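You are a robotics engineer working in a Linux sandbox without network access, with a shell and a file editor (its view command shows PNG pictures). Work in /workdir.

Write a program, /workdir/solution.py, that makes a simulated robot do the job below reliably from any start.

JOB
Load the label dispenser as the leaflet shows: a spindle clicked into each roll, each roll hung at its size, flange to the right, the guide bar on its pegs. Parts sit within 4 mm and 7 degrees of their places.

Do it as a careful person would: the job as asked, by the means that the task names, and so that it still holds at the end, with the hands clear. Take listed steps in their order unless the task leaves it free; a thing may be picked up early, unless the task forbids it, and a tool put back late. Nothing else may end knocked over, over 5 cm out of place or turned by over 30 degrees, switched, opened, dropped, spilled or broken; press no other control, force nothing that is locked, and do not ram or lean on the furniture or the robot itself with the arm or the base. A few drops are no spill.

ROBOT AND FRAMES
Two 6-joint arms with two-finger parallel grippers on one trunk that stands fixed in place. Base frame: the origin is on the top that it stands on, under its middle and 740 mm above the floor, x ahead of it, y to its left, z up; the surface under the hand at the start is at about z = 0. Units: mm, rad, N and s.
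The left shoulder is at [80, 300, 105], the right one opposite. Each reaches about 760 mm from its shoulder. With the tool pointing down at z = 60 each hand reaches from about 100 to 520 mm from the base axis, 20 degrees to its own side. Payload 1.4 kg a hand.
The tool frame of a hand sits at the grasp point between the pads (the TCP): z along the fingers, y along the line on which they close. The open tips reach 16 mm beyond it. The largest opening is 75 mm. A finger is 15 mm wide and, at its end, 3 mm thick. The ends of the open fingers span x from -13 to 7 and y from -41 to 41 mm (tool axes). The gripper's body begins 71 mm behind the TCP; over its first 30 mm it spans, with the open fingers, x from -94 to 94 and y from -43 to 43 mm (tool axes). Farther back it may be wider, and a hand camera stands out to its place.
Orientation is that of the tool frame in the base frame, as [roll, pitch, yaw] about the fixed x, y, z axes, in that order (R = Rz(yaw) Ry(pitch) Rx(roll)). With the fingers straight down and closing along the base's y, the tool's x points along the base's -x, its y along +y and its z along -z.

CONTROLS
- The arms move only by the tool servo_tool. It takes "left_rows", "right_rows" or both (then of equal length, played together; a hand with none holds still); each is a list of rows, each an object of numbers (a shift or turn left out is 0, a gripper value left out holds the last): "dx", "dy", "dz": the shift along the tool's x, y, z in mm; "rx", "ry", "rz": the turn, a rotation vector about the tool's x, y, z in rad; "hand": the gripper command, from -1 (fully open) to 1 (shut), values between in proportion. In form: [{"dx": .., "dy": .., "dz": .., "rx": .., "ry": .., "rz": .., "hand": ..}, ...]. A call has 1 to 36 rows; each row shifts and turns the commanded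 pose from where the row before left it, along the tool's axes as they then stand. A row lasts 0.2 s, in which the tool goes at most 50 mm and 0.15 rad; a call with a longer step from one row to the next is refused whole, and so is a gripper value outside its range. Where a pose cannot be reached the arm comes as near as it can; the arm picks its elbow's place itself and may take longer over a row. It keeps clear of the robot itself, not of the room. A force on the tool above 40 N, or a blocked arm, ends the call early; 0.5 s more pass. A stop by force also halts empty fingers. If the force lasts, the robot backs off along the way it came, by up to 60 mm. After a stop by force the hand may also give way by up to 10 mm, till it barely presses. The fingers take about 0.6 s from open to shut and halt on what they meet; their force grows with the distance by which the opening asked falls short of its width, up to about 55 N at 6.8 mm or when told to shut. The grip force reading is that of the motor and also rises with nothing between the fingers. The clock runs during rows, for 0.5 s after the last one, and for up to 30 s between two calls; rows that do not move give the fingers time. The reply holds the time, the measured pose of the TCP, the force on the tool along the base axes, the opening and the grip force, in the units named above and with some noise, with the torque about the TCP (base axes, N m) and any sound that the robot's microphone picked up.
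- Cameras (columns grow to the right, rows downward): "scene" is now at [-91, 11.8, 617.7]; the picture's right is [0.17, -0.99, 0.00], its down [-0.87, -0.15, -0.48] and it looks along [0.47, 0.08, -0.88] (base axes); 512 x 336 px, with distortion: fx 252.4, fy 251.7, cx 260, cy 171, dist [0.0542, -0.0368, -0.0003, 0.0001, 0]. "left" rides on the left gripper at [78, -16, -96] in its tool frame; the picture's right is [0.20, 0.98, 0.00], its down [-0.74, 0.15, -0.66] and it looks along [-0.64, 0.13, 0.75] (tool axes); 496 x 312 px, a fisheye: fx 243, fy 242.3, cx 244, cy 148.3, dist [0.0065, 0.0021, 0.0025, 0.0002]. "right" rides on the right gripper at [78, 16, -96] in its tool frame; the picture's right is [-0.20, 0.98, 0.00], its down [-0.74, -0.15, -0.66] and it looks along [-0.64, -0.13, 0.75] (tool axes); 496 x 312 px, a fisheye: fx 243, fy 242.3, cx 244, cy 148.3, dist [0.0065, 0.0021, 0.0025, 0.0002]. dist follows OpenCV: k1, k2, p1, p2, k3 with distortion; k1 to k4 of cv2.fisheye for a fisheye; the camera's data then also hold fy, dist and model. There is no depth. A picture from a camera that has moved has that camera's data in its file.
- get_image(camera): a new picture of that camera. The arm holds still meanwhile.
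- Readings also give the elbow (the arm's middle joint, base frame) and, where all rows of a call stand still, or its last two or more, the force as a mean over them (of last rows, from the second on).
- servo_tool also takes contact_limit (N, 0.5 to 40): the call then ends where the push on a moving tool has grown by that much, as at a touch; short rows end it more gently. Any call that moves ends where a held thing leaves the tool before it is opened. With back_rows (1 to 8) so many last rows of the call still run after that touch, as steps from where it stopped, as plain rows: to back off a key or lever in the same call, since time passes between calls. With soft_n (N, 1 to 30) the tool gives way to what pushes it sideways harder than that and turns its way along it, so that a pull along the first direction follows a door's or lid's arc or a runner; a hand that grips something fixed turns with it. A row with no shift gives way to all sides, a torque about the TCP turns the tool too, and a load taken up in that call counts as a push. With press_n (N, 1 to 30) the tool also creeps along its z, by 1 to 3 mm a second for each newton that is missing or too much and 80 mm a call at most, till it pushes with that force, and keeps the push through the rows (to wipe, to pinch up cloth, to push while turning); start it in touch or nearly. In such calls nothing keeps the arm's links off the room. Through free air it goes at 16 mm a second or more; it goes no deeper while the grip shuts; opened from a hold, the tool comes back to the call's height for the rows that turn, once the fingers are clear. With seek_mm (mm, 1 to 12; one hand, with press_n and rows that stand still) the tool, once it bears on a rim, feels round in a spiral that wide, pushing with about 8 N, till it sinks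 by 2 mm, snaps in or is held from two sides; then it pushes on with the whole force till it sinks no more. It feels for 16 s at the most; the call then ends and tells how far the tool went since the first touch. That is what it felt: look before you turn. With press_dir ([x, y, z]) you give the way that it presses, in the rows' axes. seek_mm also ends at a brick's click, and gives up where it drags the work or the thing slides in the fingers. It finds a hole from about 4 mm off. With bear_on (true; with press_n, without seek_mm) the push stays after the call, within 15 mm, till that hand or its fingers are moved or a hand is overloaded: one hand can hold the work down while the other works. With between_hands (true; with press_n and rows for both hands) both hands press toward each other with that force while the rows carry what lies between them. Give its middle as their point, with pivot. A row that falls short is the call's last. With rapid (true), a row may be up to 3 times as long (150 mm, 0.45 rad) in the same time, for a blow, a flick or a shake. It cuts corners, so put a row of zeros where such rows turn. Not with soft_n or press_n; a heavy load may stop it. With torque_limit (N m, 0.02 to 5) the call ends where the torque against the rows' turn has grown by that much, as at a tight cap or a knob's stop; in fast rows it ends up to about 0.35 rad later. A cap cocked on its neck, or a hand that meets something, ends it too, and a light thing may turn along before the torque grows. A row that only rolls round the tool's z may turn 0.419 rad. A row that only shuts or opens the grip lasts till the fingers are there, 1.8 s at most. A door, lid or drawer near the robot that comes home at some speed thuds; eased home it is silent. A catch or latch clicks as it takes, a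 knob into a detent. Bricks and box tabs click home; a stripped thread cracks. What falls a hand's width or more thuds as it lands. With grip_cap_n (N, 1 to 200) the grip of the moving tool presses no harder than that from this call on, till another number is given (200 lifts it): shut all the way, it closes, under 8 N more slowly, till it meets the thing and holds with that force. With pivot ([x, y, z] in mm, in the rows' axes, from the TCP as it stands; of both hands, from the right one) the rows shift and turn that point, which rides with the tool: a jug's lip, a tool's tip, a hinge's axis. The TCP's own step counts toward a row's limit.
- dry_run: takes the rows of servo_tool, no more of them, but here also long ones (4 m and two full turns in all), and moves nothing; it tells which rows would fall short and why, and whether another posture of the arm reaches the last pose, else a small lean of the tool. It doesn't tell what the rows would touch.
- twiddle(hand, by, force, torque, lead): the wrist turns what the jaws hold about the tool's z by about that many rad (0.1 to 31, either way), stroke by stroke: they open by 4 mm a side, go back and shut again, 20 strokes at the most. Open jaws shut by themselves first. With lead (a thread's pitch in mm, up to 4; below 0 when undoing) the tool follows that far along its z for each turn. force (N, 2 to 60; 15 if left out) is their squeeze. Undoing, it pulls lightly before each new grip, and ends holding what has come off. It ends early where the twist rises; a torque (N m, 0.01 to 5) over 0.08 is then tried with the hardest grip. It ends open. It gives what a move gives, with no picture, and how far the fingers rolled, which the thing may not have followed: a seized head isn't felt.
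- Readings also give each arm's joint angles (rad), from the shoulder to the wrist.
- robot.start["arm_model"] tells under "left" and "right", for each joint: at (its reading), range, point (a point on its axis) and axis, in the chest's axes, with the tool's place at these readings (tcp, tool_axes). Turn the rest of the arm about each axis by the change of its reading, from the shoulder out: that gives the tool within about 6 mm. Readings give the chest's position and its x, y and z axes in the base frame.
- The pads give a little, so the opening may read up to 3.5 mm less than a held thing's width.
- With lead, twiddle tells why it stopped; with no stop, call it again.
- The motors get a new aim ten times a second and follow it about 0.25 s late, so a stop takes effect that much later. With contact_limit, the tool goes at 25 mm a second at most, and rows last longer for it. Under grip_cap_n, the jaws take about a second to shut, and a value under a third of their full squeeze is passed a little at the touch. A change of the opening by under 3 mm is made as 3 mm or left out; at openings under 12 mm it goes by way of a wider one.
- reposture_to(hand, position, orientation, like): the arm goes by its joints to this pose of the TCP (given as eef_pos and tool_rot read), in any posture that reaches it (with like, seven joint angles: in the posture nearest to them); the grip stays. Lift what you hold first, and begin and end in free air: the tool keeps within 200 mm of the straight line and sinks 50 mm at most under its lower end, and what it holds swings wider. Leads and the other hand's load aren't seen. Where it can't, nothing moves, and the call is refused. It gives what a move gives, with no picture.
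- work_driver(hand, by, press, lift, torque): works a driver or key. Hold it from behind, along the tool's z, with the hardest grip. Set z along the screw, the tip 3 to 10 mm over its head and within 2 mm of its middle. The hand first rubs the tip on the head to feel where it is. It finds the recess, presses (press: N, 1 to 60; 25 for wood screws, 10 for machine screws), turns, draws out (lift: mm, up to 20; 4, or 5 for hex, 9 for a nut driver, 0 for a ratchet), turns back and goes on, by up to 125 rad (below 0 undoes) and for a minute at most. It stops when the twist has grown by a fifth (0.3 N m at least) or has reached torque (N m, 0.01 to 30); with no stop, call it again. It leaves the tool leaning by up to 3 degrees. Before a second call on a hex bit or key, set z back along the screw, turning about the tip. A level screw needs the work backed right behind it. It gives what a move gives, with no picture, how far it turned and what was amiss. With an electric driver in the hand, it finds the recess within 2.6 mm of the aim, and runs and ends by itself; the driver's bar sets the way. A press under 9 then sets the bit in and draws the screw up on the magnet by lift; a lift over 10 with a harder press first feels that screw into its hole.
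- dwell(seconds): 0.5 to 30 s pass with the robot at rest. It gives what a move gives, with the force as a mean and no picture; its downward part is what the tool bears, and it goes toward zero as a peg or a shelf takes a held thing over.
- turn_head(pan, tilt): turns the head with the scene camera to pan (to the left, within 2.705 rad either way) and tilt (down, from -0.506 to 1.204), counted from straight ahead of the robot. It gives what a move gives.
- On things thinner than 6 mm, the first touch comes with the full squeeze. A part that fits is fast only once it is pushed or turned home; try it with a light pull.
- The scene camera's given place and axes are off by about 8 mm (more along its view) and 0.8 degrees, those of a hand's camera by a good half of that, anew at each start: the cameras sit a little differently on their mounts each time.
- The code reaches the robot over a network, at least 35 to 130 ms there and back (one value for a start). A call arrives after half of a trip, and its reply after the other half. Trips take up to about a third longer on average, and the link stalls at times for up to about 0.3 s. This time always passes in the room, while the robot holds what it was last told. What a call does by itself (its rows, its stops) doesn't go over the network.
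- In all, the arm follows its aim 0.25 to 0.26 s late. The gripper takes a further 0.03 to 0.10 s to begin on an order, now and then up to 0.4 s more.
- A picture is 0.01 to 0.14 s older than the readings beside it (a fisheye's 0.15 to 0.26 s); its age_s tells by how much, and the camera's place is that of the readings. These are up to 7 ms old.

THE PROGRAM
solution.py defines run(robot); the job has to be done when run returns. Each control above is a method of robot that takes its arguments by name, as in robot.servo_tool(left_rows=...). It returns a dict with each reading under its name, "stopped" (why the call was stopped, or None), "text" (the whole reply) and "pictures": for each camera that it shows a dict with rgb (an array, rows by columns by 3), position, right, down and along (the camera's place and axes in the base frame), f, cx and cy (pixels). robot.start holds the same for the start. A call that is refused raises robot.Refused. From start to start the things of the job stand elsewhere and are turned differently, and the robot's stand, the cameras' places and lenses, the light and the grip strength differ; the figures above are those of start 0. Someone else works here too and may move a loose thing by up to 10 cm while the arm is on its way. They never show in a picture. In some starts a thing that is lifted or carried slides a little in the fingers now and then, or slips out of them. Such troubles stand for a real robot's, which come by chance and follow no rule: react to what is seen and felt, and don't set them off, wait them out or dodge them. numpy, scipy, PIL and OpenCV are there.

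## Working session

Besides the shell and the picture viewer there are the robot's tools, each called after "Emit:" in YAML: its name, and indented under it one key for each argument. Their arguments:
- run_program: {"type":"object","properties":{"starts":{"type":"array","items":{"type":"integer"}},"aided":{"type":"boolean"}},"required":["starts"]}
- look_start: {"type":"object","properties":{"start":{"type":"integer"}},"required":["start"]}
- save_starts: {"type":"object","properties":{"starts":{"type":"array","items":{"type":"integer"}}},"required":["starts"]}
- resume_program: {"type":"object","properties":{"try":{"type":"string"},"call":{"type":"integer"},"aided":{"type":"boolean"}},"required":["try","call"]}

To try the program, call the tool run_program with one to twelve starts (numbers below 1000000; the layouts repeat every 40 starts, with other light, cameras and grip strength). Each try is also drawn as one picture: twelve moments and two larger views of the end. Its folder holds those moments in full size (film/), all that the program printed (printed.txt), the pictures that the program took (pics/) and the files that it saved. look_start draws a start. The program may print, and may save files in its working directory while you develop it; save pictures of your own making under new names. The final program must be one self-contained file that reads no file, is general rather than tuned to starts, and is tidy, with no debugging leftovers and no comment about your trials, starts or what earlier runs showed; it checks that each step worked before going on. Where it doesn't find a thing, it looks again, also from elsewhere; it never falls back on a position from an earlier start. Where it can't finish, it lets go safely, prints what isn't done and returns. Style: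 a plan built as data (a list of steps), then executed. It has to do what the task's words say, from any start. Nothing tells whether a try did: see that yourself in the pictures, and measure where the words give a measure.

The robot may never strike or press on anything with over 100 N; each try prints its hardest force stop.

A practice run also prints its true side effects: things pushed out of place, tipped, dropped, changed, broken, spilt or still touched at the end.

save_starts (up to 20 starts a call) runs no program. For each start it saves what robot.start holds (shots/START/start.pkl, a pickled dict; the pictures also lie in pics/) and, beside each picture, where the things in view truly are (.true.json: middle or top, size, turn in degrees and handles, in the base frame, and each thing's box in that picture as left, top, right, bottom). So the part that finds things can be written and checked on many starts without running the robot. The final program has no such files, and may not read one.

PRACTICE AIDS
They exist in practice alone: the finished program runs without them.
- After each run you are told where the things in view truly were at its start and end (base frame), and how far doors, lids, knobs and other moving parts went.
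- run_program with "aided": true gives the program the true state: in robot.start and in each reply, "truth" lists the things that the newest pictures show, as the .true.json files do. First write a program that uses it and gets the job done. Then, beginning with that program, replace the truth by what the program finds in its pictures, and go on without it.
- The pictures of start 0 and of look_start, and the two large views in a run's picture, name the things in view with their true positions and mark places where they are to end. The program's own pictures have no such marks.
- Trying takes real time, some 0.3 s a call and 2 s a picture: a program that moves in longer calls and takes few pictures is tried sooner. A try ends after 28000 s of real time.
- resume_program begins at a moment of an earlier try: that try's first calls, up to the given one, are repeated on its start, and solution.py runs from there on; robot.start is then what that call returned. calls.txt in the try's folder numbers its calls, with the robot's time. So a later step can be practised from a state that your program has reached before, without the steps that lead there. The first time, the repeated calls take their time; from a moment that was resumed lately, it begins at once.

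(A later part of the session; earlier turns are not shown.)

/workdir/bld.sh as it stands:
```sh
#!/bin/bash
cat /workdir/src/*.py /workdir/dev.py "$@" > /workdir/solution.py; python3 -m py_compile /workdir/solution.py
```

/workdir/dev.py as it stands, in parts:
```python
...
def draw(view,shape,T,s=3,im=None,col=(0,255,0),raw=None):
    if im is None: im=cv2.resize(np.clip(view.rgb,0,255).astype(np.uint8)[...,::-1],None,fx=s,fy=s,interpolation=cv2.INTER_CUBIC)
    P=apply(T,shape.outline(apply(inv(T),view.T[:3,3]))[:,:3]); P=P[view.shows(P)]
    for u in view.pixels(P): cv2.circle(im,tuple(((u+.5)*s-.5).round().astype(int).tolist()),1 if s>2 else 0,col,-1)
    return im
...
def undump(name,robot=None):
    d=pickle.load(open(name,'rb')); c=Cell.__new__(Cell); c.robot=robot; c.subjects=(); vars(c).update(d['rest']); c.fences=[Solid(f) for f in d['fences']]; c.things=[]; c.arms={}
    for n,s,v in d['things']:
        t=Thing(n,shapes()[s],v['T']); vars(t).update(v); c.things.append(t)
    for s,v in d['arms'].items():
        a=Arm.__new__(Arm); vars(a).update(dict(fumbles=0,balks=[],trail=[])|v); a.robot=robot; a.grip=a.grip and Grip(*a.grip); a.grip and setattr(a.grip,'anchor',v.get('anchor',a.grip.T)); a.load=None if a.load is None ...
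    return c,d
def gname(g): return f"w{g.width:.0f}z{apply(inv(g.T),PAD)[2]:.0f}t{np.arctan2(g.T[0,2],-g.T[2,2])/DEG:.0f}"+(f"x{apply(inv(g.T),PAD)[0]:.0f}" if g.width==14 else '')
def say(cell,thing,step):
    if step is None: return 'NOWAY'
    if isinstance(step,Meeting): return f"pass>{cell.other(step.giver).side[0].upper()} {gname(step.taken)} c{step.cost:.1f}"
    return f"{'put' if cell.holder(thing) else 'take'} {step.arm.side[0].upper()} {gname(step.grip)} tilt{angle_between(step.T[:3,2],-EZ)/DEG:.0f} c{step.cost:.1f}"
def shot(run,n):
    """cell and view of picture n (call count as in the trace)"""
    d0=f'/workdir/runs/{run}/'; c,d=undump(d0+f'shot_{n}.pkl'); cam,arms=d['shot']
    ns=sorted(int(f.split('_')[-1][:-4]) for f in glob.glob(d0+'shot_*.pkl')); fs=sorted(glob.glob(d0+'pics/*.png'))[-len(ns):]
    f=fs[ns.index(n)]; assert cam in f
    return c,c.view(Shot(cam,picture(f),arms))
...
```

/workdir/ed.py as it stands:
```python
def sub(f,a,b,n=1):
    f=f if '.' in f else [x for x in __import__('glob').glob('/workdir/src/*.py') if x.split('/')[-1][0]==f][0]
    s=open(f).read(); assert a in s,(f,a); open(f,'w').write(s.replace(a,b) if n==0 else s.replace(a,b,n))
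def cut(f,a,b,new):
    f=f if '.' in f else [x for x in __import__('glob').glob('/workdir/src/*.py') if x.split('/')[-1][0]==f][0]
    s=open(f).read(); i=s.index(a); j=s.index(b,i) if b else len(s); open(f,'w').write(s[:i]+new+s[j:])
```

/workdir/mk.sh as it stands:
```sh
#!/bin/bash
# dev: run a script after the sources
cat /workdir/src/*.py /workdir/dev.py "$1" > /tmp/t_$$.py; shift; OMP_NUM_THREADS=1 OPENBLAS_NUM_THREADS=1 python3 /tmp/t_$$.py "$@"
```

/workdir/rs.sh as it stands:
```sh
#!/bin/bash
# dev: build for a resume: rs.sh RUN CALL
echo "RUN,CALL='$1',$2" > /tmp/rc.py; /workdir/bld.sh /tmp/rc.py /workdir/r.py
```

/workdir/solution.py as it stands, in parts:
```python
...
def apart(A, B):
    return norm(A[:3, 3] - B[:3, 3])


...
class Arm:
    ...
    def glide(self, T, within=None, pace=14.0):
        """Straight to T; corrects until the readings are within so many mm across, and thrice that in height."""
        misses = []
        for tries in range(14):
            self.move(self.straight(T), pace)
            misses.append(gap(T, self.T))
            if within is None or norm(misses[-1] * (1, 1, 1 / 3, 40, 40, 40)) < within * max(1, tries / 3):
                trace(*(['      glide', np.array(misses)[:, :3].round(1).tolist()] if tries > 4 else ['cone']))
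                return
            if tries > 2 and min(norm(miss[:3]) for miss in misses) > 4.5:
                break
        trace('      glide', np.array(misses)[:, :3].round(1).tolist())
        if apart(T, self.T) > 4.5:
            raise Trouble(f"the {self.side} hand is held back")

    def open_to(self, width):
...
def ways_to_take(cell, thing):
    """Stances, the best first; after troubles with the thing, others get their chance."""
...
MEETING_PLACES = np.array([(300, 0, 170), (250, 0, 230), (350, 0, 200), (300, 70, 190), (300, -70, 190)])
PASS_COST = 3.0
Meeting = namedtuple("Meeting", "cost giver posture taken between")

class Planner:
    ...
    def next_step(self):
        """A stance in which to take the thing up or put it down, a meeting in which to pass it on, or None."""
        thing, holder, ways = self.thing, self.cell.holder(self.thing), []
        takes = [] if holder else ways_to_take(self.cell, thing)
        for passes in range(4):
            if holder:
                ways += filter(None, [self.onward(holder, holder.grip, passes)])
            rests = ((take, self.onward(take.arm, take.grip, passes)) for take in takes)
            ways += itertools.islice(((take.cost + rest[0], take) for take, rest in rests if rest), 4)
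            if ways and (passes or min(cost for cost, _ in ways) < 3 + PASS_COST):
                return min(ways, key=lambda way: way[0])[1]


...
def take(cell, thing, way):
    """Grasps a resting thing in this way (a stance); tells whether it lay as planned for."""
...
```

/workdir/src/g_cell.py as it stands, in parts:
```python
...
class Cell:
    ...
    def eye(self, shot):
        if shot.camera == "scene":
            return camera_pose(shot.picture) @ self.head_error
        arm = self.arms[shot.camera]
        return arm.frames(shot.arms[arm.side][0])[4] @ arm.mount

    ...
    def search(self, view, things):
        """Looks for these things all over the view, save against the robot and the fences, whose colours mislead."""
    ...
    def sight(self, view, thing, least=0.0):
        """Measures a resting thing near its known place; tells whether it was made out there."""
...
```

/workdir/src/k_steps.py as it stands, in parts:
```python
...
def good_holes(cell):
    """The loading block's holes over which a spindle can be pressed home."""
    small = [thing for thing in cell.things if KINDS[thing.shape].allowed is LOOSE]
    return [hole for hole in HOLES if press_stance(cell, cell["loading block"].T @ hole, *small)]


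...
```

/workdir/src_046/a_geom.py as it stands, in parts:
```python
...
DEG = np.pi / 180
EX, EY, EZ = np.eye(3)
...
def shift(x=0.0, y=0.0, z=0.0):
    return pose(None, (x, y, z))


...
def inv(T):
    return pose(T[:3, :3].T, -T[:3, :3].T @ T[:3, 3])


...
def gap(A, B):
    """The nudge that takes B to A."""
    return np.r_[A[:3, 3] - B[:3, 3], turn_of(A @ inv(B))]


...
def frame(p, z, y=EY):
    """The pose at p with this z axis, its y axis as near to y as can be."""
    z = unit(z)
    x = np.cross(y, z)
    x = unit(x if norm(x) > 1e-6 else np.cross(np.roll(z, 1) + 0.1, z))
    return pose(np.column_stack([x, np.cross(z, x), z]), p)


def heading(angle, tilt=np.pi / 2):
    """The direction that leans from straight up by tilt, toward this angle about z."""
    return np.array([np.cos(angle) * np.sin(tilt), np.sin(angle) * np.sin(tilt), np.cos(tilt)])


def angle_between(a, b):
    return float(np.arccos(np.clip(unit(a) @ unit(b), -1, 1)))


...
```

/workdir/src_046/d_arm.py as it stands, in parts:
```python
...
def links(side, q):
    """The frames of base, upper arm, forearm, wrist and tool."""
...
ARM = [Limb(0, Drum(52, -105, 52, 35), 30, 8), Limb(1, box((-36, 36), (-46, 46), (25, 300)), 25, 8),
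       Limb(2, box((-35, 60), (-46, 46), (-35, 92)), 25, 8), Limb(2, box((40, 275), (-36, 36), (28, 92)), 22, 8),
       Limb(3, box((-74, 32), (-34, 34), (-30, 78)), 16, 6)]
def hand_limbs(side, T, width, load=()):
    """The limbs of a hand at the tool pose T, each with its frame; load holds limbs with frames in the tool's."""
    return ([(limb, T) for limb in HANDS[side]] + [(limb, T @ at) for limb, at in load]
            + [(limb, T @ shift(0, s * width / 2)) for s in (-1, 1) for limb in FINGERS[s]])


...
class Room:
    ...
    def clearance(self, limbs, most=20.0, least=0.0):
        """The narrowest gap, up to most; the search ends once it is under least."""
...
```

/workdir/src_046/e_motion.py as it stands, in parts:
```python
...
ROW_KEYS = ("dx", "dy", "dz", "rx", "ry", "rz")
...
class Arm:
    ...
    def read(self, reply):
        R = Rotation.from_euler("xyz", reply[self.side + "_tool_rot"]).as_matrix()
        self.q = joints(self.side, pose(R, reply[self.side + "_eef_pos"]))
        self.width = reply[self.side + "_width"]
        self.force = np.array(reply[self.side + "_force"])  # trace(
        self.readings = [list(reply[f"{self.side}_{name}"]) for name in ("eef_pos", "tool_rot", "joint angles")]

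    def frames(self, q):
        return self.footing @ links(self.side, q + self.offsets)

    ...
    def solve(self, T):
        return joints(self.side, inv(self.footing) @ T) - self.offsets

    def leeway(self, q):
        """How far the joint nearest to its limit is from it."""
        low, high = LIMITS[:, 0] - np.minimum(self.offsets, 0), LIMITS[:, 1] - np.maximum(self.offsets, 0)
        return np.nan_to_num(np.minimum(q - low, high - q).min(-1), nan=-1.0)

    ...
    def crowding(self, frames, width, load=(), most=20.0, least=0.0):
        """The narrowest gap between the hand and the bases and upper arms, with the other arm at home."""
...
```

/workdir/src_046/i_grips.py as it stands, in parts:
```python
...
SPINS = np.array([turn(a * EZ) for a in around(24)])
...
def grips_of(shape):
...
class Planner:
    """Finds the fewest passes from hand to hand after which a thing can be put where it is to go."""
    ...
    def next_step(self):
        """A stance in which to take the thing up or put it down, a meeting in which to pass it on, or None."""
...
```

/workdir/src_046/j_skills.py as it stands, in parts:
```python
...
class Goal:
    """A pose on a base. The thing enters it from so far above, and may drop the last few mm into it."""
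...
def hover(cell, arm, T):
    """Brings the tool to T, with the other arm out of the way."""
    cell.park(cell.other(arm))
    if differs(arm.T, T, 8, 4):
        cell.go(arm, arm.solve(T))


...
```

```bash
cd /workdir && awk '/lay roll XL/{f=1} f' runs/049_start76/trace.txt | grep  "take\|ODD\|glide\|TROUBLE" | cut -c1-330 | tail -14; sed -n '399,406p' runs/049_start76/calls.txt | cut -c1-400; ls -d runs/*_start36; for r in runs/*_start36; do [ -f $r/trace.txt ] && grep -A12 "lay roll XL" $r/trace.txt | grep "take\|shut" | head -4; done
cat > x.py <<'EOF'
ims=[]
for n in (376,398):
    c,v=shot('049_start76',n); t=c['blue roll']; c.sight(v,t)
    ims.append(draw(v,t.shape,t.T,2))
cv2.imwrite('v/a.png',np.vstack(ims))
print(t.T, c['loading block'].T)
EOF
./mk.sh x.py
```

```text
[756s c461 p456]     ODD ["left hand out of reach, approached as far as the arm can: row 1 (row 1: the arm would meet the robot's body; short by 4.0 mm and 0.017 rad)"]
[759s c464 p456]       glide [[-4.3, -0.0, -7.0], [-4.6, -0.5, -7.3], [-4.2, 0.1, -7.0], [-4.1, 0.3, -6.8]]
[759s c464 p456] TROUBLE the left hand is held back
[777s c474 p474] blue roll take L w56z6t45 tilt25 c11.9
[789s c482 p477]     ODD ["left hand out of reach, approached as far as the arm can: row 1 (row 1: the arm would meet the robot's body; short by 4.0 mm and 0.017 rad)"]
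[792s c485 p477]     ODD ["left hand out of reach, approached as far as the arm can: row 1 (row 1: the arm would meet the robot's body; short by 4.0 mm and 0.017 rad)"]
[793s c486 p477]       glide [[-3.2, -0.7, -7.7], [-3.0, -1.5, -8.0], [-3.5, -1.1, -7.5], [-3.2, -1.4, -7.8]]
[793s c486 p477] TROUBLE the left hand is held back
[814s c499 p499] blue roll take L w56z6t45 tilt25 c12.7
[826s c509 p502]       glide [[-3.0, 0.2, -6.4], [-2.8, 0.2, -6.1], [-2.8, 0.3, -5.9], [-3.1, -0.1, -5.9]]
[826s c509 p502] TROUBLE the left hand is held back
[844s c519 p519] blue roll take L w56z6t45 tilt25 c13.0
[864s c530 p523]       glide [[-4.3, 0.5, -8.9], [-4.3, 0.4, -8.9], [-4.4, 0.2, -8.8], [-4.4, 0.2, -8.8]]
[864s c530 p523] TROUBLE the left hand is held back
399 652.0 s dry_run
400 653.8 s servo_tool
401 655.2 s servo_tool
402 656.4 s servo_tool
403 657.4 s servo_tool
404 658.4 s servo_tool
405 659.5 s servo_tool
406 660.6 s dwell
runs/038_start36
[633s c387 p387] blue roll take R w56z3t-75 tilt39 c3.8
[641s c391 p391] blue roll take R w56z0t-75 tilt44 c2.6
[645s c395 p394] blue roll take R w56z6t-75 tilt41 c4.0
[649s c399 p398] blue roll take R w56z6t-75 tilt40 c6.3
[0s c0 p0]   sight blue roll 0.79 [144.01 211.14  28.28] 34 
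[0s c0 p0]   sight blue roll 0.83 [141.98 210.91  26.96] 36 
[[  0.97   0.12  -0.19 141.98]
 [  0.     0.83   0.55 210.91]
 [  0.23  -0.54   0.81  26.96]
 [  0.     0.     0.     1.  ]] [[  0.94  -0.33  -0.   249.95]
 [  0.33   0.94  -0.01 203.04]
 [  0.     0.     1.     1.55]
 [  0.     0.     0.     1.  ]]
```

View /workdir/v/a.png

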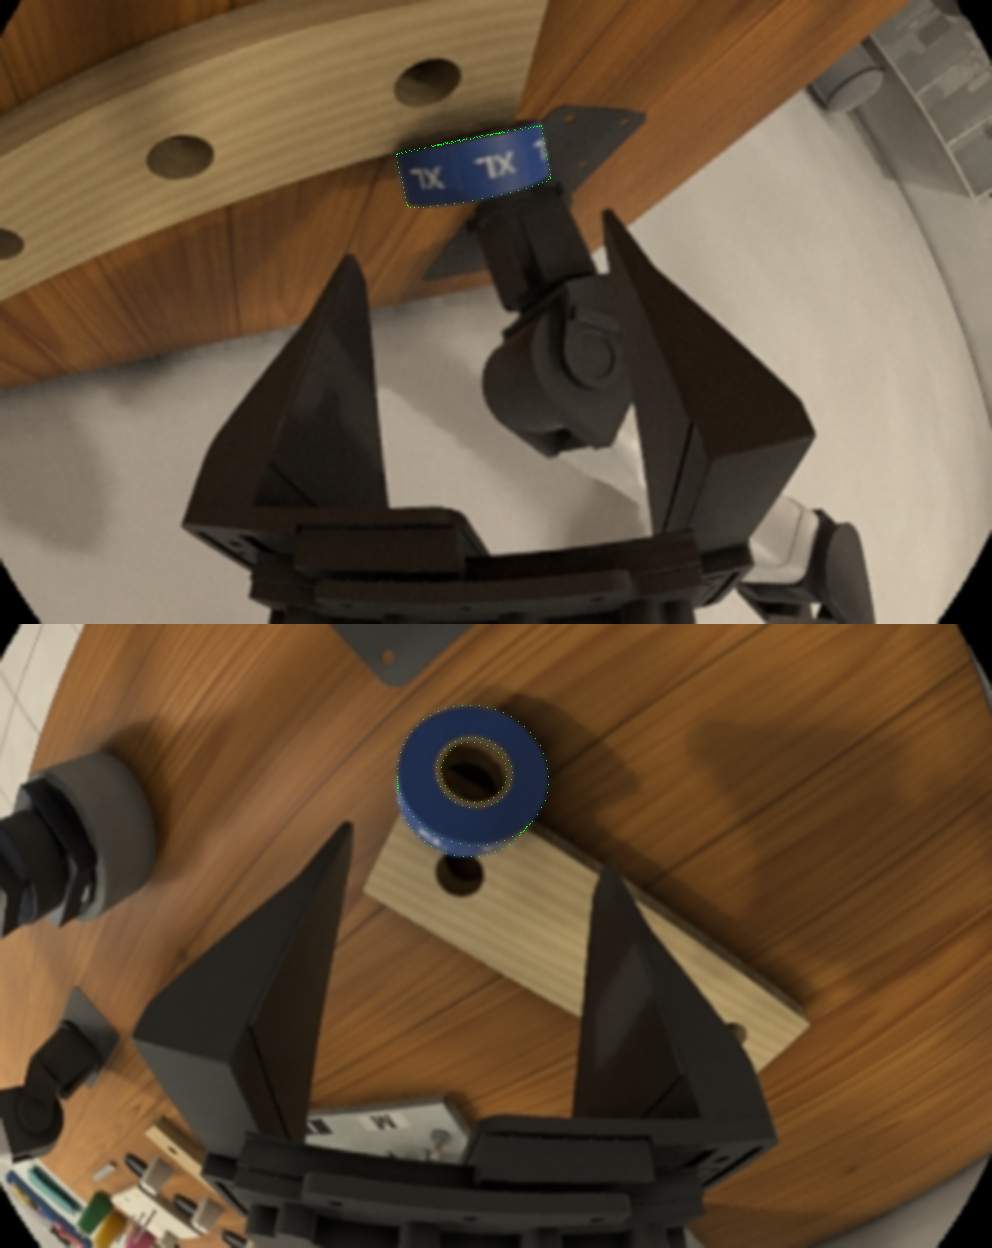

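```bash
cd /workdir && cat r.py; cat > p.py <<'EOF'
import re
def run(robot):
    global LOG
    LOG=open('trace.txt','w')
    c,d=undump('/workdir/runs/049_start76/cell_372.pkl',robot) if os.path.exists('/workdir/runs/049_start76/cell_372.pkl') else pickle.loads(BLOB)
EOF
sed -n 1,5p /tmp/rc.py
```

```text
def run(robot):
    global LOG,MOST_TROUBLES
    LOG=open('trace.txt','w'); MOST_TROUBLES=3
    r=Counted(robot); c,d=undump(f'/workdir/runs/{RUN}/cell_{CALL}.pkl',r); CLOCK['n']=CALL
    for a in c.arms.values(): a.read(robot.start)
    print([s.text for s in execute(c)])
RUN,CALL='045_start228',622
```

```bash
cd /workdir && cat > p.py <<'EOF'
import re
def run(robot):
    global LOG
    LOG=open('trace.txt','w')
    c,d=undump('/workdir/runs/049_start76/cell_372.pkl',robot)
    for a in c.arms.values(): a.read(robot.start)
    t=c['blue roll']; t.T=frame(np.array([145.5,208.5,25]),heading(np.arctan2(.94,-.33),39*DEG),t.T[:3,1])
    room=c.room(t); shape=t.shape; out=[]
    for arm in c.arms.values():
        cands=[]
        for g in grips_of(shape):
            for T in t.T@SPINS@inv(g.T):
                qs=arm.solve(np.array([T,T@shift(0,0,-26),T@shift(0,0,-60),shift(0,0,20)@T]))
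                if arm.leeway(qs).min()<0.01: continue
                fr=arm.frames(qs[0])
                free=room.clearance(hand_limbs(arm.side,T,g.opening)+[(l,fr[l.link]) for l in ARM[1:]],8,0)
                crowd=arm.crowding(fr,g.opening,(),30,-99)
                if free>0.5 and crowd>-14: cands.append((crowd,free,g,T))
        cands.sort(key=lambda x:-x[0]); print(arm.side,len(cands),file=LOG)
        if not cands: continue
        hover(c,arm,cands[0][3]@shift(0,0,-60))
        for crowd,free,g,T in cands[:70]:
            ps=[links(arm.side,arm.aim)[4]]+[links(arm.side,q)[4] for q in arm.solve(np.array([T@shift(0,0,-60),T@shift(0,0,-26),T,shift(0,0,20)@T]))]
            rows=[dict(zip(ROW_KEYS,gap(inv(P)@Q,np.eye(4)).tolist())) for P,Q in zip(ps,ps[1:])]
            x=robot.dry_run(**{arm.side+'_rows':rows})['text']
            m=re.search(r'short: (row [\d, ]+)\(row \d+: ([^;]*); short by ([\d.]+)',x)
            print(arm.side,gname(g),f'tilt{angle_between(T[:3,2],-EZ)/DEG:.0f} free{free:.1f} crowd{crowd:.1f} lee{arm.leeway(arm.solve(T)):.2f} x{T[:3,0].round(1)}',m.groups() if m else 'OK' if 'short' not in x else x[:200],file=LOG,flush=True)
EOF
./bld.sh p.py
```

```text
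(no output)
```

Emit:
resume_program:
  try: "049_start76"
  call: 372
  aided: true

```text
start 76: the program ran to its end; ended at 637 s after 58 calls; force stops 0; side effects: none; picture: runs/050_start76/film.png
truly, at the start (base frame, mm): dispenser base middle [301.0, -76.0, 32.0], turned -107.0 degrees; label roll middle [267.0, 226.0, 28.0], turned 136.0 degrees; label roll middle [420.0, 235.0, 10.0], turned -166.0 degrees; label roll middle [145.0, 207.0, 25.0], turned 179.0 degrees; guide bar middle [167.0, -58.0, 6.0], turned 98.0 degrees; roll spindle middle [213.0, -297.0, 28.0], turned 88.0 degrees; roll spindle middle [293.0, -299.0, 28.0], turned 88.0 degrees; roll spindle middle [373.0, -302.0, 28.0], turned 88.0 degrees; spindle block middle [293.0, -299.0, 9.0], turned -92.0 degrees; cone holder middle [400.0, -422.0, 21.0], turned -90.0 degrees; cone holder middle [315.0, -422.0, 21.0], turned -90.0 degrees; loading block middle [249.0, 202.0, 9.0], turned -71.0 degrees; cone holder middle [230.0, -422.0, 21.0], turned -90.0 degrees; cone dish middle [399.0, -505.0, 6.0], turned -90.0 degrees; label dispenser leaflet middle [558.0, -102.0, 133.0], turned -94.0 degrees; cone dish middle [307.0, -505.0, 6.0], turned -90.0 degrees
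truly, at the end (base frame, mm): dispenser base middle [301.0, -76.0, 32.0], turned -107.0 degrees; label roll middle [335.0, -10.0, 52.0], turned -17.0 degrees; label roll middle [313.0, -79.0, 52.0], turned -17.0 degrees; label roll middle [145.0, 208.0, 25.0], turned 179.0 degrees; guide bar middle [167.0, -58.0, 6.0], turned 98.0 degrees; roll spindle middle [335.0, -11.0, 52.0], turned -17.0 degrees; roll spindle middle [312.0, -80.0, 52.0], turned -17.0 degrees; loading block middle [249.0, 202.0, 9.0], turned -70.0 degrees
```

```bash
cd /workdir && sed "s/the arm would meet the robot's body/body/" runs/050_start76/trace.txt | cut -c1-150
```

```text
left 28
left w56z3t60 tilt22 free2.4 crowd10.4 lee0.29 x[-0.4  0.9  0.4] OK
left w56z6t60 tilt22 free4.6 crowd8.9 lee0.28 x[-0.4  0.9  0.4] OK
left w56z0t60 tilt22 free0.9 crowd3.8 lee0.34 x[-0.2  0.9  0.4] OK
left w56z-3t45 tilt25 free0.9 crowd2.7 lee0.36 x[-0.7  0.7  0.2] OK
left w56z3t60 tilt22 free3.0 crowd2.3 lee0.33 x[-0.2  0.9  0.4] OK
left w56z0t45 tilt25 free3.2 crowd1.4 lee0.35 x[-0.7  0.7  0.2] OK
left w56z6t60 tilt22 free5.1 crowd0.8 lee0.32 x[-0.2  0.9  0.4] OK
left w56z-3t45 tilt16 free0.9 crowd0.6 lee0.40 x[-0.6  0.8  0.1] OK
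left w56z3t45 tilt25 free5.4 crowd0.2 lee0.34 x[-0.7  0.7  0.2] OK
left w56z6t45 tilt35 free1.7 crowd-0.4 lee0.29 x[-0.8  0.6  0.3] OK
left w56z0t45 tilt16 free2.8 crowd-0.6 lee0.39 x[-0.6  0.8  0.1] OK
left w56z6t45 tilt25 free7.3 crowd-0.9 lee0.32 x[-0.7  0.7  0.2] OK
left w56z3t45 tilt16 free5.0 crowd-1.7 lee0.37 x[-0.6  0.8  0.1] OK
left w56z-3t45 tilt16 free1.0 crowd-2.8 lee0.42 x[-0.6  0.8  0.1] ('row 3 ', "body", '8.0')
left w56z6t45 tilt16 free6.9 crowd-3.2 lee0.36 x[-0.6  0.8  0.1] OK
left w56z-3t60 tilt27 free4.0 crowd-4.2 lee0.39 x[-0.1  0.9  0.4] OK
left w56z0t45 tilt8 free1.3 crowd-4.6 lee0.43 x[-0.4  0.9  0.1] ('row 3 ', "body", '9.0')
left w56z0t60 tilt27 free4.7 crowd-5.8 lee0.38 x[-0.1  0.9  0.4] OK
left w56z3t45 tilt8 free3.6 crowd-6.2 lee0.41 x[-0.4  0.9  0.1] ('row 3 ', "body", '9.0')
left w56z3t60 tilt27 free5.5 crowd-7.4 lee0.37 x[-0.1  0.9  0.4] OK
left w56z6t45 tilt8 free5.5 crowd-7.5 lee0.40 x[-0.4  0.9  0.1] ('row 3 ', "body", '8.0')
left w56z-1t60 tilt27 free1.1 crowd-7.6 lee0.41 x[-0.1  0.9  0.4] ('row 3 ', "body", '5.0')
left w56z6t60 tilt27 free5.8 crowd-9.0 lee0.36 x[-0.1  0.9  0.4] OK
left w56z0t45 tilt8 free1.2 crowd-9.8 lee0.46 x[-0.2  1.   0.1] ('row 3 ', "body", '20.0')
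left w56z3t45 tilt8 free3.5 crowd-10.6 lee0.45 x[-0.2  1.   0.1] ('row 3 ', "body", '19.0')
left w56z6t45 tilt8 free5.8 crowd-11.4 lee0.44 x[-0.2  1.   0.1] ('row 3 ', "body", '19.0')
left w56z-3t45 tilt16 free4.7 crowd-12.9 lee0.51 x[-0.1  1.   0.1] ('row 2, 3, 4 ', "body", '11.0')
left w56z-3t45 tilt16 free0.6 crowd-13.0 lee0.53 x[-0.1  1.   0.1] ('row 2, 3, 4 ', "body", '18.0')
right 26
right w56z6t-90 tilt54 free2.8 crowd20.3 lee0.66 x[ 0.2 -0.6 -0.8] ('row 3 ', "body", '6.0')
right w56z3t-75 tilt40 free5.6 crowd18.0 lee0.47 x[ 0.4 -0.7 -0.6] ('row 3 ', "body", '7.0')
right w56z6t-75 tilt40 free7.5 crowd17.8 lee0.45 x[ 0.4 -0.7 -0.6] ('row 3 ', "body", '10.0')
right w56z0t-75 tilt40 free3.5 crowd15.7 lee0.49 x[ 0.4 -0.7 -0.6] ('row 3, 4 ', "body", '5.0')
right w56z-3t-75 tilt40 free1.1 crowd14.7 lee0.52 x[ 0.4 -0.7 -0.6] ('row 3 ', "body", '3.0')
right w56z6t-90 tilt51 free5.3 crowd14.3 lee0.92 x[ 0.2 -0.6 -0.8] ('row 3, 4 ', "body", '14.0')
right w56z6t-75 tilt36 free6.0 crowd12.7 lee0.81 x[ 0.3 -0.8 -0.6] ('row 3, 4 ', "body", '16.0')
right w56z3t-75 tilt36 free3.9 crowd12.1 lee0.83 x[ 0.3 -0.8 -0.6] ('row 3, 4 ', "body", '17.0')
right w56z3t-90 tilt51 free3.0 crowd11.9 lee0.92 x[ 0.2 -0.6 -0.8] ('row 3, 4 ', "body", '14.0')
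right w56z0t-75 tilt36 free1.8 crowd10.0 lee0.85 x[ 0.3 -0.8 -0.6] ('row 3, 4 ', "body", '16.0')
right w56z0t-90 tilt51 free0.9 crowd9.8 lee0.92 x[ 0.2 -0.6 -0.8] ('row 3, 4 ', "body", '13.0')
right w56z6t-75 tilt37 free4.4 crowd8.2 lee1.02 x[ 0.2 -0.8 -0.6] ('row 3, 4 ', "body", '27.0')
right w56z6t-90 tilt51 free3.2 crowd8.1 lee1.18 x[ 0.2 -0.6 -0.8] ('row 3, 4 ', "body", '23.0')
right w56z3t-75 tilt37 free2.0 crowd6.3 lee1.03 x[ 0.2 -0.8 -0.6] ('row 3, 4 ', "body", '27.0')
right w56z3t-90 tilt51 free0.9 crowd5.8 lee1.17 x[ 0.2 -0.6 -0.8] ('row 3, 4 ', "body", '23.0')
right w56z3t-75 tilt40 free5.1 crowd5.1 lee1.14 x[ 0.2 -0.8 -0.6] ('row 2, 3, 4 ', "body", '16.0')
right w56z0t-75 tilt40 free4.5 crowd4.5 lee1.15 x[ 0.2 -0.8 -0.6] ('row 2, 3, 4 ', "body", '17.0')
right w56z6t-75 tilt40 free4.6 crowd4.5 lee1.12 x[ 0.2 -0.8 -0.6] ('row 2, 3, 4 ', "body", '13.0')
right w56z-3t-75 tilt40 free2.2 crowd4.3 lee1.17 x[ 0.2 -0.8 -0.6] ('row 2, 3, 4 ', "body", '17.0')
right w56z-3t-60 tilt22 free0.7 crowd2.9 lee0.37 x[ 0.4 -0.9 -0.4] ('row 3, 4 ', "body", '23.0')
right w56z0t-60 tilt22 free2.6 crowd1.0 lee0.34 x[ 0.4 -0.9 -0.4] ('row 3, 4 ', "body", '24.0')
right w56z-6t-60 tilt22 free0.5 crowd0.8 lee0.37 x[ 0.4 -0.9 -0.4] ('row 3, 4 ', "body", '29.0')
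right w56z3t-60 tilt22 free4.5 crowd-0.9 lee0.31 x[ 0.4 -0.9 -0.4] ('row 3, 4 ', "body", '23.0')
right w56z6t-60 tilt22 free6.7 crowd-2.7 lee0.27 x[ 0.4 -0.9 -0.4] ('row 3, 4 ', "body", '22.0')
right w56z3t-60 tilt22 free1.7 crowd-9.8 lee0.57 x[ 0.2 -0.9 -0.4] ('row 2, 3, 4 ', "body", '6.0')
right w56z6t-60 tilt22 free4.0 crowd-11.7 lee0.54 x[ 0.2 -0.9 -0.4] ('row 2, 3, 4 ', "body", '4.0')
```

```bash
cd /workdir && cat > /tmp/e.py <<'EOF'
from ed import *
sub('e','''        if apart(T, self.T) > 4.5:
''','''        if apart(T, self.T) > 4.5:
            self.balks.append(T)
''')
sub('i','''        takes = [] if holder else ways_to_take(self.cell, thing)
''','''        takes = [] if holder else ways_to_take(self.cell, thing)
        takes = [take for take in takes if take.cost < max(CRAMPED + thing.failures / 2, takes[0].cost + 2)]
''')
sub('i','''PASS_COST = 3.0
''','''PASS_COST, CRAMPED = 3.0, 8.0       # rather than take a thing in a cramped way, a hand lays it down elsewhere first
''')
EOF
PYTHONPATH=/workdir python3 /tmp/e.py; grep -h " take " runs/04[5789]_*/trace.txt | awk '{c=substr($NF,2)+0; if (c>5) print}' | cut -c1-100 | grep -v "blue roll take . w56z.*t\(-75\|45\|-90\)" | head -20; ./rs.sh 049_start76 372; sed -i 's/MOST_TROUBLES=3/MOST_TROUBLES=5/' solution.py
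```

```text
[600s c371 p371] blue roll take L w56z-3t60 tilt28 c13.7
[553s c364 p364] spindle take L w12z21t15 tilt15 c5.7
[542s c301 p301] blue roll take L w56z3t30 tilt30 c10.4
[594s c355 p354] blue roll take L w56z-3t60 tilt27 c14.5
[629s c385 p384] blue roll take R w56z-6t-60 tilt28 c8.1
```

Emit:
resume_program:
  try: "049_start76"
  call: 372
  aided: true

```text
start 76: the program ran to its end; ended at 1016 s after 273 calls; force stops 0; side effects: none; picture: runs/051_start76/film.png
truly, at the start (base frame, mm): dispenser base middle [301.0, -76.0, 32.0], turned -107.0 degrees; label roll middle [267.0, 226.0, 28.0], turned 136.0 degrees; label roll middle [420.0, 235.0, 10.0], turned -166.0 degrees; label roll middle [145.0, 207.0, 25.0], turned 179.0 degrees; guide bar middle [167.0, -58.0, 6.0], turned 98.0 degrees; roll spindle middle [213.0, -297.0, 28.0], turned 88.0 degrees; roll spindle middle [293.0, -299.0, 28.0], turned 88.0 degrees; roll spindle middle [373.0, -302.0, 28.0], turned 88.0 degrees; spindle block middle [293.0, -299.0, 9.0], turned -92.0 degrees; cone holder middle [400.0, -422.0, 21.0], turned -90.0 degrees; cone holder middle [315.0, -422.0, 21.0], turned -90.0 degrees; loading block middle [249.0, 202.0, 9.0], turned -71.0 degrees; cone holder middle [230.0, -422.0, 21.0], turned -90.0 degrees; cone dish middle [399.0, -505.0, 6.0], turned -90.0 degrees; label dispenser leaflet middle [558.0, -102.0, 133.0], turned -94.0 degrees; cone dish middle [307.0, -505.0, 6.0], turned -90.0 degrees
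truly, at the end (base frame, mm): dispenser base middle [301.0, -76.0, 32.0], turned -107.0 degrees; label roll middle [335.0, -10.0, 52.0], turned -17.0 degrees; label roll middle [313.0, -79.0, 52.0], turned -17.0 degrees; label roll middle [291.0, -147.0, 52.0], turned 163.0 degrees; guide bar middle [274.0, -69.0, 21.0], turned 73.0 degrees; roll spindle middle [335.0, -11.0, 52.0], turned -17.0 degrees; roll spindle middle [312.0, -80.0, 52.0], turned -17.0 degrees; roll spindle middle [291.0, -149.0, 52.0], turned -17.0 degrees
[]
```

```bash
cd /workdir && grep -v "sight \(spindle\|guide\)\|follow\|ODD" runs/051_start76/trace.txt | cut -c1-130 | head -48; grep -l "blue roll take L w56z-3t60 tilt2[78] c1\|w56z3t30 tilt30 c10.4" runs/04[5789]_*/trace.txt
```

```text
[0s c372 p0] == lay roll XL on the loading block
[0s c372 p0] blue roll take R w56z3t-75 tilt39 c3.0
[619s c376 p376]   sight blue roll 0.82 [144.18 210.44  28.14] 35 err [-0.8  2.4  3.1] t39
[619s c377 p376]   balks
[619s c377 p376] == lay roll XL on the loading block
[619s c377 p376] blue roll take R w56z6t-75 tilt41 c3.9
[624s c380 p380]   sight blue roll 0.74 [144.59 210.08  27.65] 36 err [-0.4  2.1  2.7] t39
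[624s c381 p380]   balks
[624s c381 p380] == lay roll XL on the loading block
[624s c381 p380] blue roll take R w56z6t-90 tilt54 c6.1
[628s c384 p384]   sight blue roll 0.71 [146.98 210.26  27.24] 37 err [2.  2.3 2.2] t39
[628s c385 p384]   balks
[628s c385 p384] == lay roll XL on the loading block
[628s c385 p384] blue roll take R w56z6t-75 tilt39 c7.5
[632s c388 p388]   sight blue roll 0.79 [144.45 211.26  28.22] 33 err [-0.5  3.3  3.2] t39
[632s c389 p388]   balks
[632s c389 p388] == lay roll XL on the loading block
[632s c389 p388] blue roll take R w56z-6t-60 tilt28 c8.3
[637s c392 p392]   sight blue roll 0.82 [146.68 209.71  28.15] 33 err [1.7 1.7 3.1] t39
[637s c393 p392]   balks
[637s c393 p392] == lay roll XL on the loading block
[637s c393 p392] blue roll take R w56z3t-75 tilt45 c8.3
[642s c396 p396]   sight blue roll 0.72 [146.22 210.92  27.89] 35 err [1.2 2.9 2.9] t39
[642s c397 p396]   balks
[642s c397 p396] == lay roll XL on the loading block
[642s c397 p396] blue roll take L w56z0t60 tilt26 c7.3
[656s c402 p402]   sight blue roll 0.84 [144.72 211.87  27.22] 37 err [-0.3  3.9  2.2] t39
[663s c407 p402]   shut left 54.4
[668s c411 p411]   in hand 0.83 [-1.91 -1.08  0.11 -0.16 -0.71 -0.29] err [-0.3  3.2  1.4] t39
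[668s c411 p411] == lay roll XL on the loading block
[668s c411 p411] blue roll pass>R w56z7t165 c3.2
[678s c415 p415]   in hand 0.76 [-1.99 -1.09  0.05 -0.09 -1.75 -0.17] err [ 1.9 -1.4 -0.1] t122
[679s c417 p417]   pass 0.82 [-2.03  2.52 -0.61  0.1  -0.28 -0.47] [-2.18  2.68 -0.96 -0.75 -0.66 -0.73]
[686s c422 p417]   shut right 54.8
[690s c426 p426]   in hand 0.79 [-0.69  0.11 -0.07  0.33  0.66 -0.09] err [ 1.1  1.2 -0.7] t122
[694s c427 p426] == lay roll XL on the loading block
[694s c427 p426] blue roll pass>L w56z0t0 c3.2
[703s c432 p432]   in hand 0.79 [-0.49  0.28 -0.36  0.08  1.18 -0.02] err [ 1.5 -0.9 -0.9] t93
[704s c434 p434]   pass 0.82 [-2.17 -0.7   0.93 -0.59 -0.19 -0.47] [-2.28 -1.14  0.88 -0.17 -0.05 -0.09]
[711s c439 p434]   shut left 54.4
[716s c443 p443]   in hand 0.77 [-2.75 -1.12  0.41 -0.1   0.69  0.  ] err [-0.3 -1.1  1.1] t93
[721s c444 p443] == lay roll XL on the loading block
[721s c444 p443] blue roll put L w56z0t-1 tilt1 c1.4
[727s c447 p447]   in hand 0.77 [-2.82 -1.01  0.67 -0.47  0.66  0.  ] err [-0.7  1.6 -1. ] t0
[727s c447 p447]   sight loading block 0.92 [247.4  204.29   0.14] 0 err [-1.6  2.3  0.1] t0
[733s c451 p447]    lower [-1.36  0.77 -0.07] [ 1.1 -0.7  1.6]
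[733s c451 p447]    peck [0. 0. 0.] -0.07
[737s c455 p455]   clings? 0.8 0.47
runs/045_start245/trace.txt
runs/047_start61/trace.txt
runs/048_start85/trace.txt
```

```bash
cd /workdir && grep -B7 -A6 "found no way" runs/049_start75/trace.txt | cut -c1-200; echo; grep -B8 -A1 "does not reach" runs/049_start78/trace.txt | cut -c1-150; echo; grep -B5  "not between" runs/049_start79/trace.txt | cut -c1-150
```

```text
[342s c173 p165]    lower [ 0.23 -0.01 19.68] [-0.8  0.1  1.6]
[343s c174 p165]    lower [-0.07 -0.8  13.29] [1.2 2.9 2.2]
[345s c175 p165]    lower [ 0.58 -0.58  5.39] [-1.6  2.   1.7]
[346s c176 p165]    lower [-0.24  0.32 -0.59] [-0.6 -0.3  2.3]
[346s c176 p165]    peck [0. 0. 0.] -0.59
[351s c180 p180]   clings? 0.76 0.4
[353s c181 p180]     ODD ["left hand out of reach, approached as far as the arm can: row 9 (row 9: the arm would meet the robot's body; short by 4.0 mm and 0.0 rad)"]
[353s c181 p180] TROUBLE it found no way there; nothing moved
[361s c186 p186]   follow dispenser 0.78 [ 2.67 -1.18 -0.34]
[361s c186 p186]   follow loading block 0.78 [-1.74 -0.26 -0.37]
[361s c186 p186]   follow spindle block 0.72 [-0.05 -2.51  0.38]
[361s c186 p186]   sight guide bar 0.73 [146.69  99.86   6.1 ] 0 err [-0.3  0.9  0.1] t0
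[361s c186 p186]   sight white roll 0.56 [263.96 262.82  27.98] 0 err [ 8.   6.8 -0. ] t0
[361s c186 p186]   sight black roll 0.69 [412.85 316.59   8.93] 0 err [-0.2  1.6 -1.1] t0

[1012s c672 p655]    lower [-0.33  1.11 -2.15] [-0.4  1.2  0.9]
[1012s c672 p655]    peck [0. 0. 0.] -2.15
[1016s c673 p655]    swept (0, np.float64(-0.08740623700881957)) [-0.43  0.53  3.98]
[1018s c674 p655]    swept (1.6, np.float64(0.43739430368525384)) [-1.85  0.51  6.31]
[1022s c675 p655]    swept (-1.6, np.float64(-0.48301885395446387)) [ 0.28 -0.02  8.16]
[1025s c677 p655]    lower [0.67 0.7  2.72] [1.7 5.8 3.5]
[1026s c678 p655]    lower [-0.35  0.85 -0.81] [1.1 4.  3.3]
[1030s c682 p682]   clings? 0.89 0.73
[1030s c682 p682] TROUBLE the right arm does not reach
[1037s c687 p687]   follow dispenser 0.7 [-2.68  0.28  0.2 ]

[819s c522 p522]   sight guide bar 0.9 [144.75  63.07   6.02] 0 err [-2.2  0.1  0. ] t0
[819s c522 p522] == put the guide bar on its pegs
[819s c522 p522] guide bar take L w14z3t10x110 tilt10 c2.4
[824s c526 p526]   sight guide bar 0.91 [145.87  65.02   5.74] 0 err [-1.1  2.  -0.3] t0
[830s c531 p526]   shut left 0.0
[834s c533 p526] TROUBLE the guide bar is not between the fingers
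```

```bash
cd /workdir && grep -A22 "found no way" runs/049_start75/trace.txt | tail -14 | cut -c1-130; echo; grep -A6  "not between" runs/049_start79/trace.txt | cut -c1-150; echo;  awk '/put the guide bar/{f=1} f' runs/049_start87/trace.txt | grep -v "follow\|lower\|==" | sed 's/np.float64//' | cut -c1-125 | head -90
cat > x.py <<'EOF'
for r,n in (('045_start245',371),('047_start61',301),('048_start85',355)):
    c,d=undump(f'/workdir/runs/{r}/cell_{n}.pkl'); t=c['blue roll']; B=c['loading block']
    print(r,[(s.arm.side[0],gname(s.grip),round(s.cost,1)) for s in ways_to_take(c,t)][:6])
    for h in good_holes(c)[:1]: print(say(c,t,Planner(c,t,Goal(B,h,9)).next_step()))
EOF
./mk.sh x.py
```

```text
[361s c186 p186]   sight spindle 0.75 [ 151.11 -191.84   27.99] 0 err [ 0.1  0.2 -0. ] t0
[361s c186 p186]   sight spindle 0.61 [ 311.13 -193.41   28.  ] 0 err [0.1 0.6 0. ] t0
[361s c186 p186] == lay roll M on the loading block
[369s c189 p189]   sight loading block 0.85 [260.84 255.76   1.45] 0 err [0.9 0.7 1.5] t0
[369s c189 p189]   sight white roll 0.46 [257.42 257.05  28.45] 0 err [1.4 1.1 0.4] t0
[369s c189 p189]   sight spindle 0.86 [257.15 257.53  28.15] 1 err [ 1.2  1.5 -2.9] t0
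[369s c189 p189] == lay roll M on the loading block
[373s c192 p192]   sight loading block 0.87 [258.78 254.68   1.94] 0 err [-1.2 -0.3  1.9] t0
[373s c192 p192]   sight white roll 0.52 [255.43 255.74  28.54] 0 err [-0.6 -0.3  0.5] t0
[373s c192 p192] == lay roll M on the loading block
[378s c195 p195]   sight white roll 0.48 [255.84 258.05  28.48] 0 err [-0.2  2.1  0.5] t0
[378s c195 p195] == lay roll M on the loading block
[382s c198 p198]   sight loading block 0.86 [259.48 255.68   0.55] 0 err [-0.5  0.7  0.6] t0
[382s c198 p198]   sight white roll 0.41 [256.28 256.59  28.21] 0 err [0.3 0.6 0.2] t0

[834s c533 p526] TROUBLE the guide bar is not between the fingers
[844s c540 p540]   follow dispenser 0.68 [-3.11  1.3   0.56]
[844s c540 p540]   follow loading block 0.84 [-1.69 -0.2   0.15]
[844s c540 p540]   follow spindle block 0.74 [ 0.27  3.58 -0.26]
[844s c540 p540]   sight guide bar 0.83 [91.55 39.11  6.11] 0 err [-2.4  0.1  0.1] t0
[844s c540 p540] == put the guide bar on its pegs
[852s c543 p543]   sight dispenser 0.75 [297.35  50.19   0.11] 0 err [-2.   0.3  0.2] t0

[811s c519 p519]   sight guide bar 0.91 [168.03  33.39   6.04] 0 err [-1.   0.4  0. ] t0
[811s c519 p519] guide bar take L w14z6t-30x-110 tilt30 c3.1
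[822s c523 p523]   sight guide bar 0.81 [164.9   18.58   3.13] 1 err [ -4.1 -14.4  -2.9] t0
[822s c523 p523] guide bar take L w14z6t-30x-110 tilt29 c2.1
[825s c526 p526]   sight guide bar 0.83 [164.7   19.32   2.59] 1 err [ -4.3 -13.7  -3.4] t0
[832s c531 p526]   shut left 12.8
[838s c535 p535]   in hand 0.89 [ 3.03  2.53  1.33  0.11 -1.11 -0.41] err [  0.6 -11.   -6.5] t1
[838s c535 p535] guide bar put L w14z10t-29x-108 tilt29 c2.2
[841s c538 p538]   in hand 0.89 [ 3.02  2.62  1.53  0.15 -1.02 -0.46] err [  6.2 -10.4  -6.8] t1
[841s c538 p538]   sight dispenser 0.79 [333.01  32.94   0.43] 0 err [1.8 0.8 0.5] t0
[844s c542 p542]   in hand 0.67 [ 1.69  2.11  0.66  0.08 -0.18 -0.4 ] err [  5.3 -11.7  -5.8] t1
[844s c542 p542]   sight dispenser 0.76 [332.56  32.67   0.36] 0 err [1.5 0.5 0.4] t0
[854s c549 p542]    peck [0. 0. 0.] 4.3
[862s c555 p542]    peck [ 0.42 -2.47 -0.01] 4.37
[873s c563 p542]    peck [-0.42  2.47  0.01] 3.9
[880s c568 p542]    peck [ 2.35 -0.87 -0.02] 4.23
[892s c576 p542]    peck [-2.35  0.87  0.02] 4.16
[901s c582 p542]    peck [ 1.94  1.59 -0.01] 4.17
[910s c589 p542]       glide [[-0.3, -1.0, 2.1], [-1.1, -0.8, -0.0], [-0.2, 1.0, -1.5], [2.2, -0.4, 1.5], [1.5, -0.8, 2.7], [
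[915s c592 p542]    peck [-1.94 -1.59  0.01] 4.05
[923s c598 p542]       glide [[0.9, 0.8, 3.1], [-1.3, -0.4, 1.6], [-0.1, -0.7, -0.2], [-0.9, 0.8, -0.7], [-0.8, 0.6, 1.0], [-
[927s c601 p542]    peck [ 2.77 -3.34 -0.03] 4.33
[938s c608 p542]    peck [-2.77  3.34  0.03] 3.98
[950s c616 p542]    peck [ 1.52  4.06 -0.  ] 3.78
[959s c622 p542]    peck [-1.52 -4.06  0.  ] 4.31
[971s c630 p542]       glide [[-0.4, 0.2, 3.3], [1.2, -1.9, 3.0], [-2.0, 0.4, -2.1], [-1.2, 1.1, -1.0], [1.9, -0.8, 2.6], [1.
[975s c633 p542]    peck [ 0.83 -4.93 -0.01] 4.44
[984s c639 p542]    peck [-0.83  4.93  0.01] 3.93
[994s c646 p542]    peck [ 4.26  0.72 -0.03] 4.18
[1004s c653 p542]       glide [[-0.3, -1.5, 3.7], [3.9, -3.1, 2.9], [-0.8, 1.3, 0.0], [-1.4, 0.5, 0.0], [1.6, -0.4, 0.3], [1.
[1008s c656 p542]    peck [-4.26 -0.72  0.03] 3.92
[1010s c657 p542] TROUBLE the guide bar stops 13 mm above its place
[1028s c667 p667]   sight dispenser 0.72 [330.71  33.59   0.06] 0 err [-0.6  1.6  0.1] t0
[1028s c667 p667] guide bar put L w14z7t-30x-109 tilt30 c2.0
[1040s c671 p671]   in hand 0.72 [ 4.54  3.7   3.51  0.55 -1.25 -0.73] err [  5.4 -12.1  -7.7] t0
[1040s c671 p671]   sight dispenser 0.79 [331.19  31.35   0.19] 0 err [-0.  -0.7  0.2] t0
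[1040s c671 p671] guide bar put L w14z13t-29x-108 tilt29 c4.1
[1042s c673 p673]   in hand 0.89 [-1.27  1.72 -3.3  -0.2   0.08  0.13] err [  3.2 -11.8  -4.4] t0
[1042s c673 p673]   sight dispenser 0.78 [330.99  31.32   0.11] 0 err [-0.2 -0.7  0.2] t0
[1047s c679 p679]   in hand 0.8 [-1.38  1.93 -2.82  0.17  0.18 -0.02] err [  3.7 -11.9  -4.9] t1
[1047s c679 p679]   sight dispenser 0.76 [331.5   31.38   0.6 ] 0 err [ 0.3 -0.7  0.7] t0
[1058s c688 p679]    peck [0. 0. 0.] 1.69
[1062s c689 p679]    swept (0, (0.05451850808925134)) [ 2.06 -2.11 11.08]
[1065s c690 p679]    swept (1.6, (1.0622661718725575)) [ 2.65 -2.12 11.08]
[1069s c691 p679]    swept (-1.6, (-1.6369068504490887)) [ 4.28 -2.68 10.91]
[1073s c692 p679]    swept (1.6, (1.414432877127388)) [ 1.54 -2.93 11.16]
[1078s c693 p679]    swept (-2.4, (-2.222363852228331)) [ 8.31 -5.04 14.42]
[1084s c694 p679]    swept (2.4, (1.0952849201320287)) [ 2.65 -7.67 13.62]
[1089s c695 p679]    swept (-2, (-2.093114731470127)) [ 5.71 -6.32 13.29]
[1094s c696 p679]    swept (2, (0.8357183206924484)) [ 2.09 -6.65 12.85]
[1097s c697 p679] TROUBLE the guide bar stops 18 mm above its place
[1123s c713 p713]   clings? 0.77 0.75
[1135s c718 p718]   sight dispenser 0.76 [330.31  33.47   0.75] 0 err [-0.9  1.4  0.8] t0
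[1146s c722 p722]   sight guide bar 0.8 [426.34 423.96   5.92] 0 err [-1.7  4.  -0.1] t0
[1146s c722 p722] guide bar take L w14z6t-30x-110 tilt30 c3.4
[1158s c727 p727]   sight guide bar 0.79 [427.89 421.39  10.89] 0 err [-0.1  1.4  4.9] t0
[1158s c727 p727] guide bar take L w14z6t-30x-110 tilt30 c1.9
[1160s c729 p729]   sight guide bar 0.8 [427.96 421.27  10.95] 1 err [-0.   1.3  4.9] t0
[1168s c735 p729]   shut left 13.0
[1173s c739 p739]   in hand 0.84 [ 1.01 -0.71  2.43 -0.02  0.88  0.29] err [1.  0.9 3.5] t1
[1173s c739 p739] guide bar put L w14z7t-31x-111 tilt31 c2.0
[1181s c742 p742]   in hand 0.91 [ 0.32 -0.33  1.99  0.01  0.41  0.03] err [0.2 1.7 0.3] t1
[1181s c742 p742]   sight dispenser 0.79 [331.09  31.75   0.08] 0 err [-0.1 -0.4  0.1] t0
[1185s c746 p746]   in hand 0.79 [ 0.47 -0.31  1.51 -0.1   0.3   0.1 ] err [-0.6  1.8  0.5] t0
[1185s c746 p746]   sight dispenser 0.77 [331.46  31.26   0.64] 0 err [ 0.2 -0.8  0.7] t0
[1193s c752 p746]    peck [0. 0. 0.] 8.77
[1202s c758 p746]       glide [[0.6, -1.1, 3.3], [-0.2, -1.1, 0.9], [-1.4, 0.9, -2.6], [1.3, -1.5, 1.6], [2.2, -0.7, 2.3], [-
[1206s c761 p746]    peck [ 0.41 -2.47 -0.  ] 8.86
[1217s c768 p746]    peck [-0.41  2.47  0.  ] -2.24
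[1220s c769 p746]    swept (0, (0.00827180590719133)) [-0.27  0.66  7.43]
[1222s c770 p746]    swept (1.6, (0.43573990614009295)) [-0.22 -0.97  8.86]
[1227s c771 p746]    swept (-1.6, (-0.2657758437560085)) [1.44 0.55 8.75]
[1234s c777 p777]   clings? 0.63 0.59
[1238s c780 p780]   sight dispenser 0.73 [332.66  32.5    0.43] 0 err [1.5 0.3 0.5] t0
[1238s c780 p780]   sight guide bar 0.46 [293.76  23.93  24.17] 0 err [ 0.8 -1.1  3.2] t0
[1250s c786 p786]   sight dispenser 0.7 [331.16  33.77   0.47] 0 err [-0.2  1.6  0.4] t0
[1250s c786 p786]   sight guide bar 0.91 [292.23  28.34  24.05] 0 err [-0.8  3.3  3. ] t0
[1250s c786 p786]   sight white roll 0.71 [319.49 107.08  52.19] 91 err [-0.5  3.1  0.2] t90
[1250s c786 p786]   sight black roll 0.73 [331.25  36.88  50.88] 90 err [ 0.2  1.9 -1.1] t90
[1250s c786 p786]   sight blue roll 0.73 [344.38 -36.49  49.65] 90 err [ 0.4  1.5 -2.4] t90
[1256s c789 p789]   sight dispenser 0.56 [331.17  29.99  -0.11] 0 err [ 0.  -1.9 -0. ] t0
[1256s c789 p789]   end 116.0 [-30.86 -29.6  253.01]
[1269s c793 p793]   sight dispenser 0.67 [330.93  32.77   0.03] 0 err [-0.4  0.6  0. ] t0
[1269s c793 p793]   end 118.0 [ 20.43 -71.93 235.99]
045_start245 [('l', 'w56z-3t60', np.float64(13.7))]
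take L w56z-3t60 tilt28 c13.7
047_start61 [('l', 'w56z3t30', np.float64(10.4)), ('l', 'w56z3t15', np.float64(11.1)), ('l', 'w56z0t30', np.float64(11.4)), ('l', 'w56z6t15', np.float64(11.5)), ('l', 'w56z0t15', np.float64(12.3)), ('l', 'w56z6t30', np.float64(16.4))]
take L w56z3t30 tilt30 c10.4
048_start85 [('l', 'w56z-3t60', np.float64(14.5))]
take L w56z-3t60 tilt27 c14.5
```

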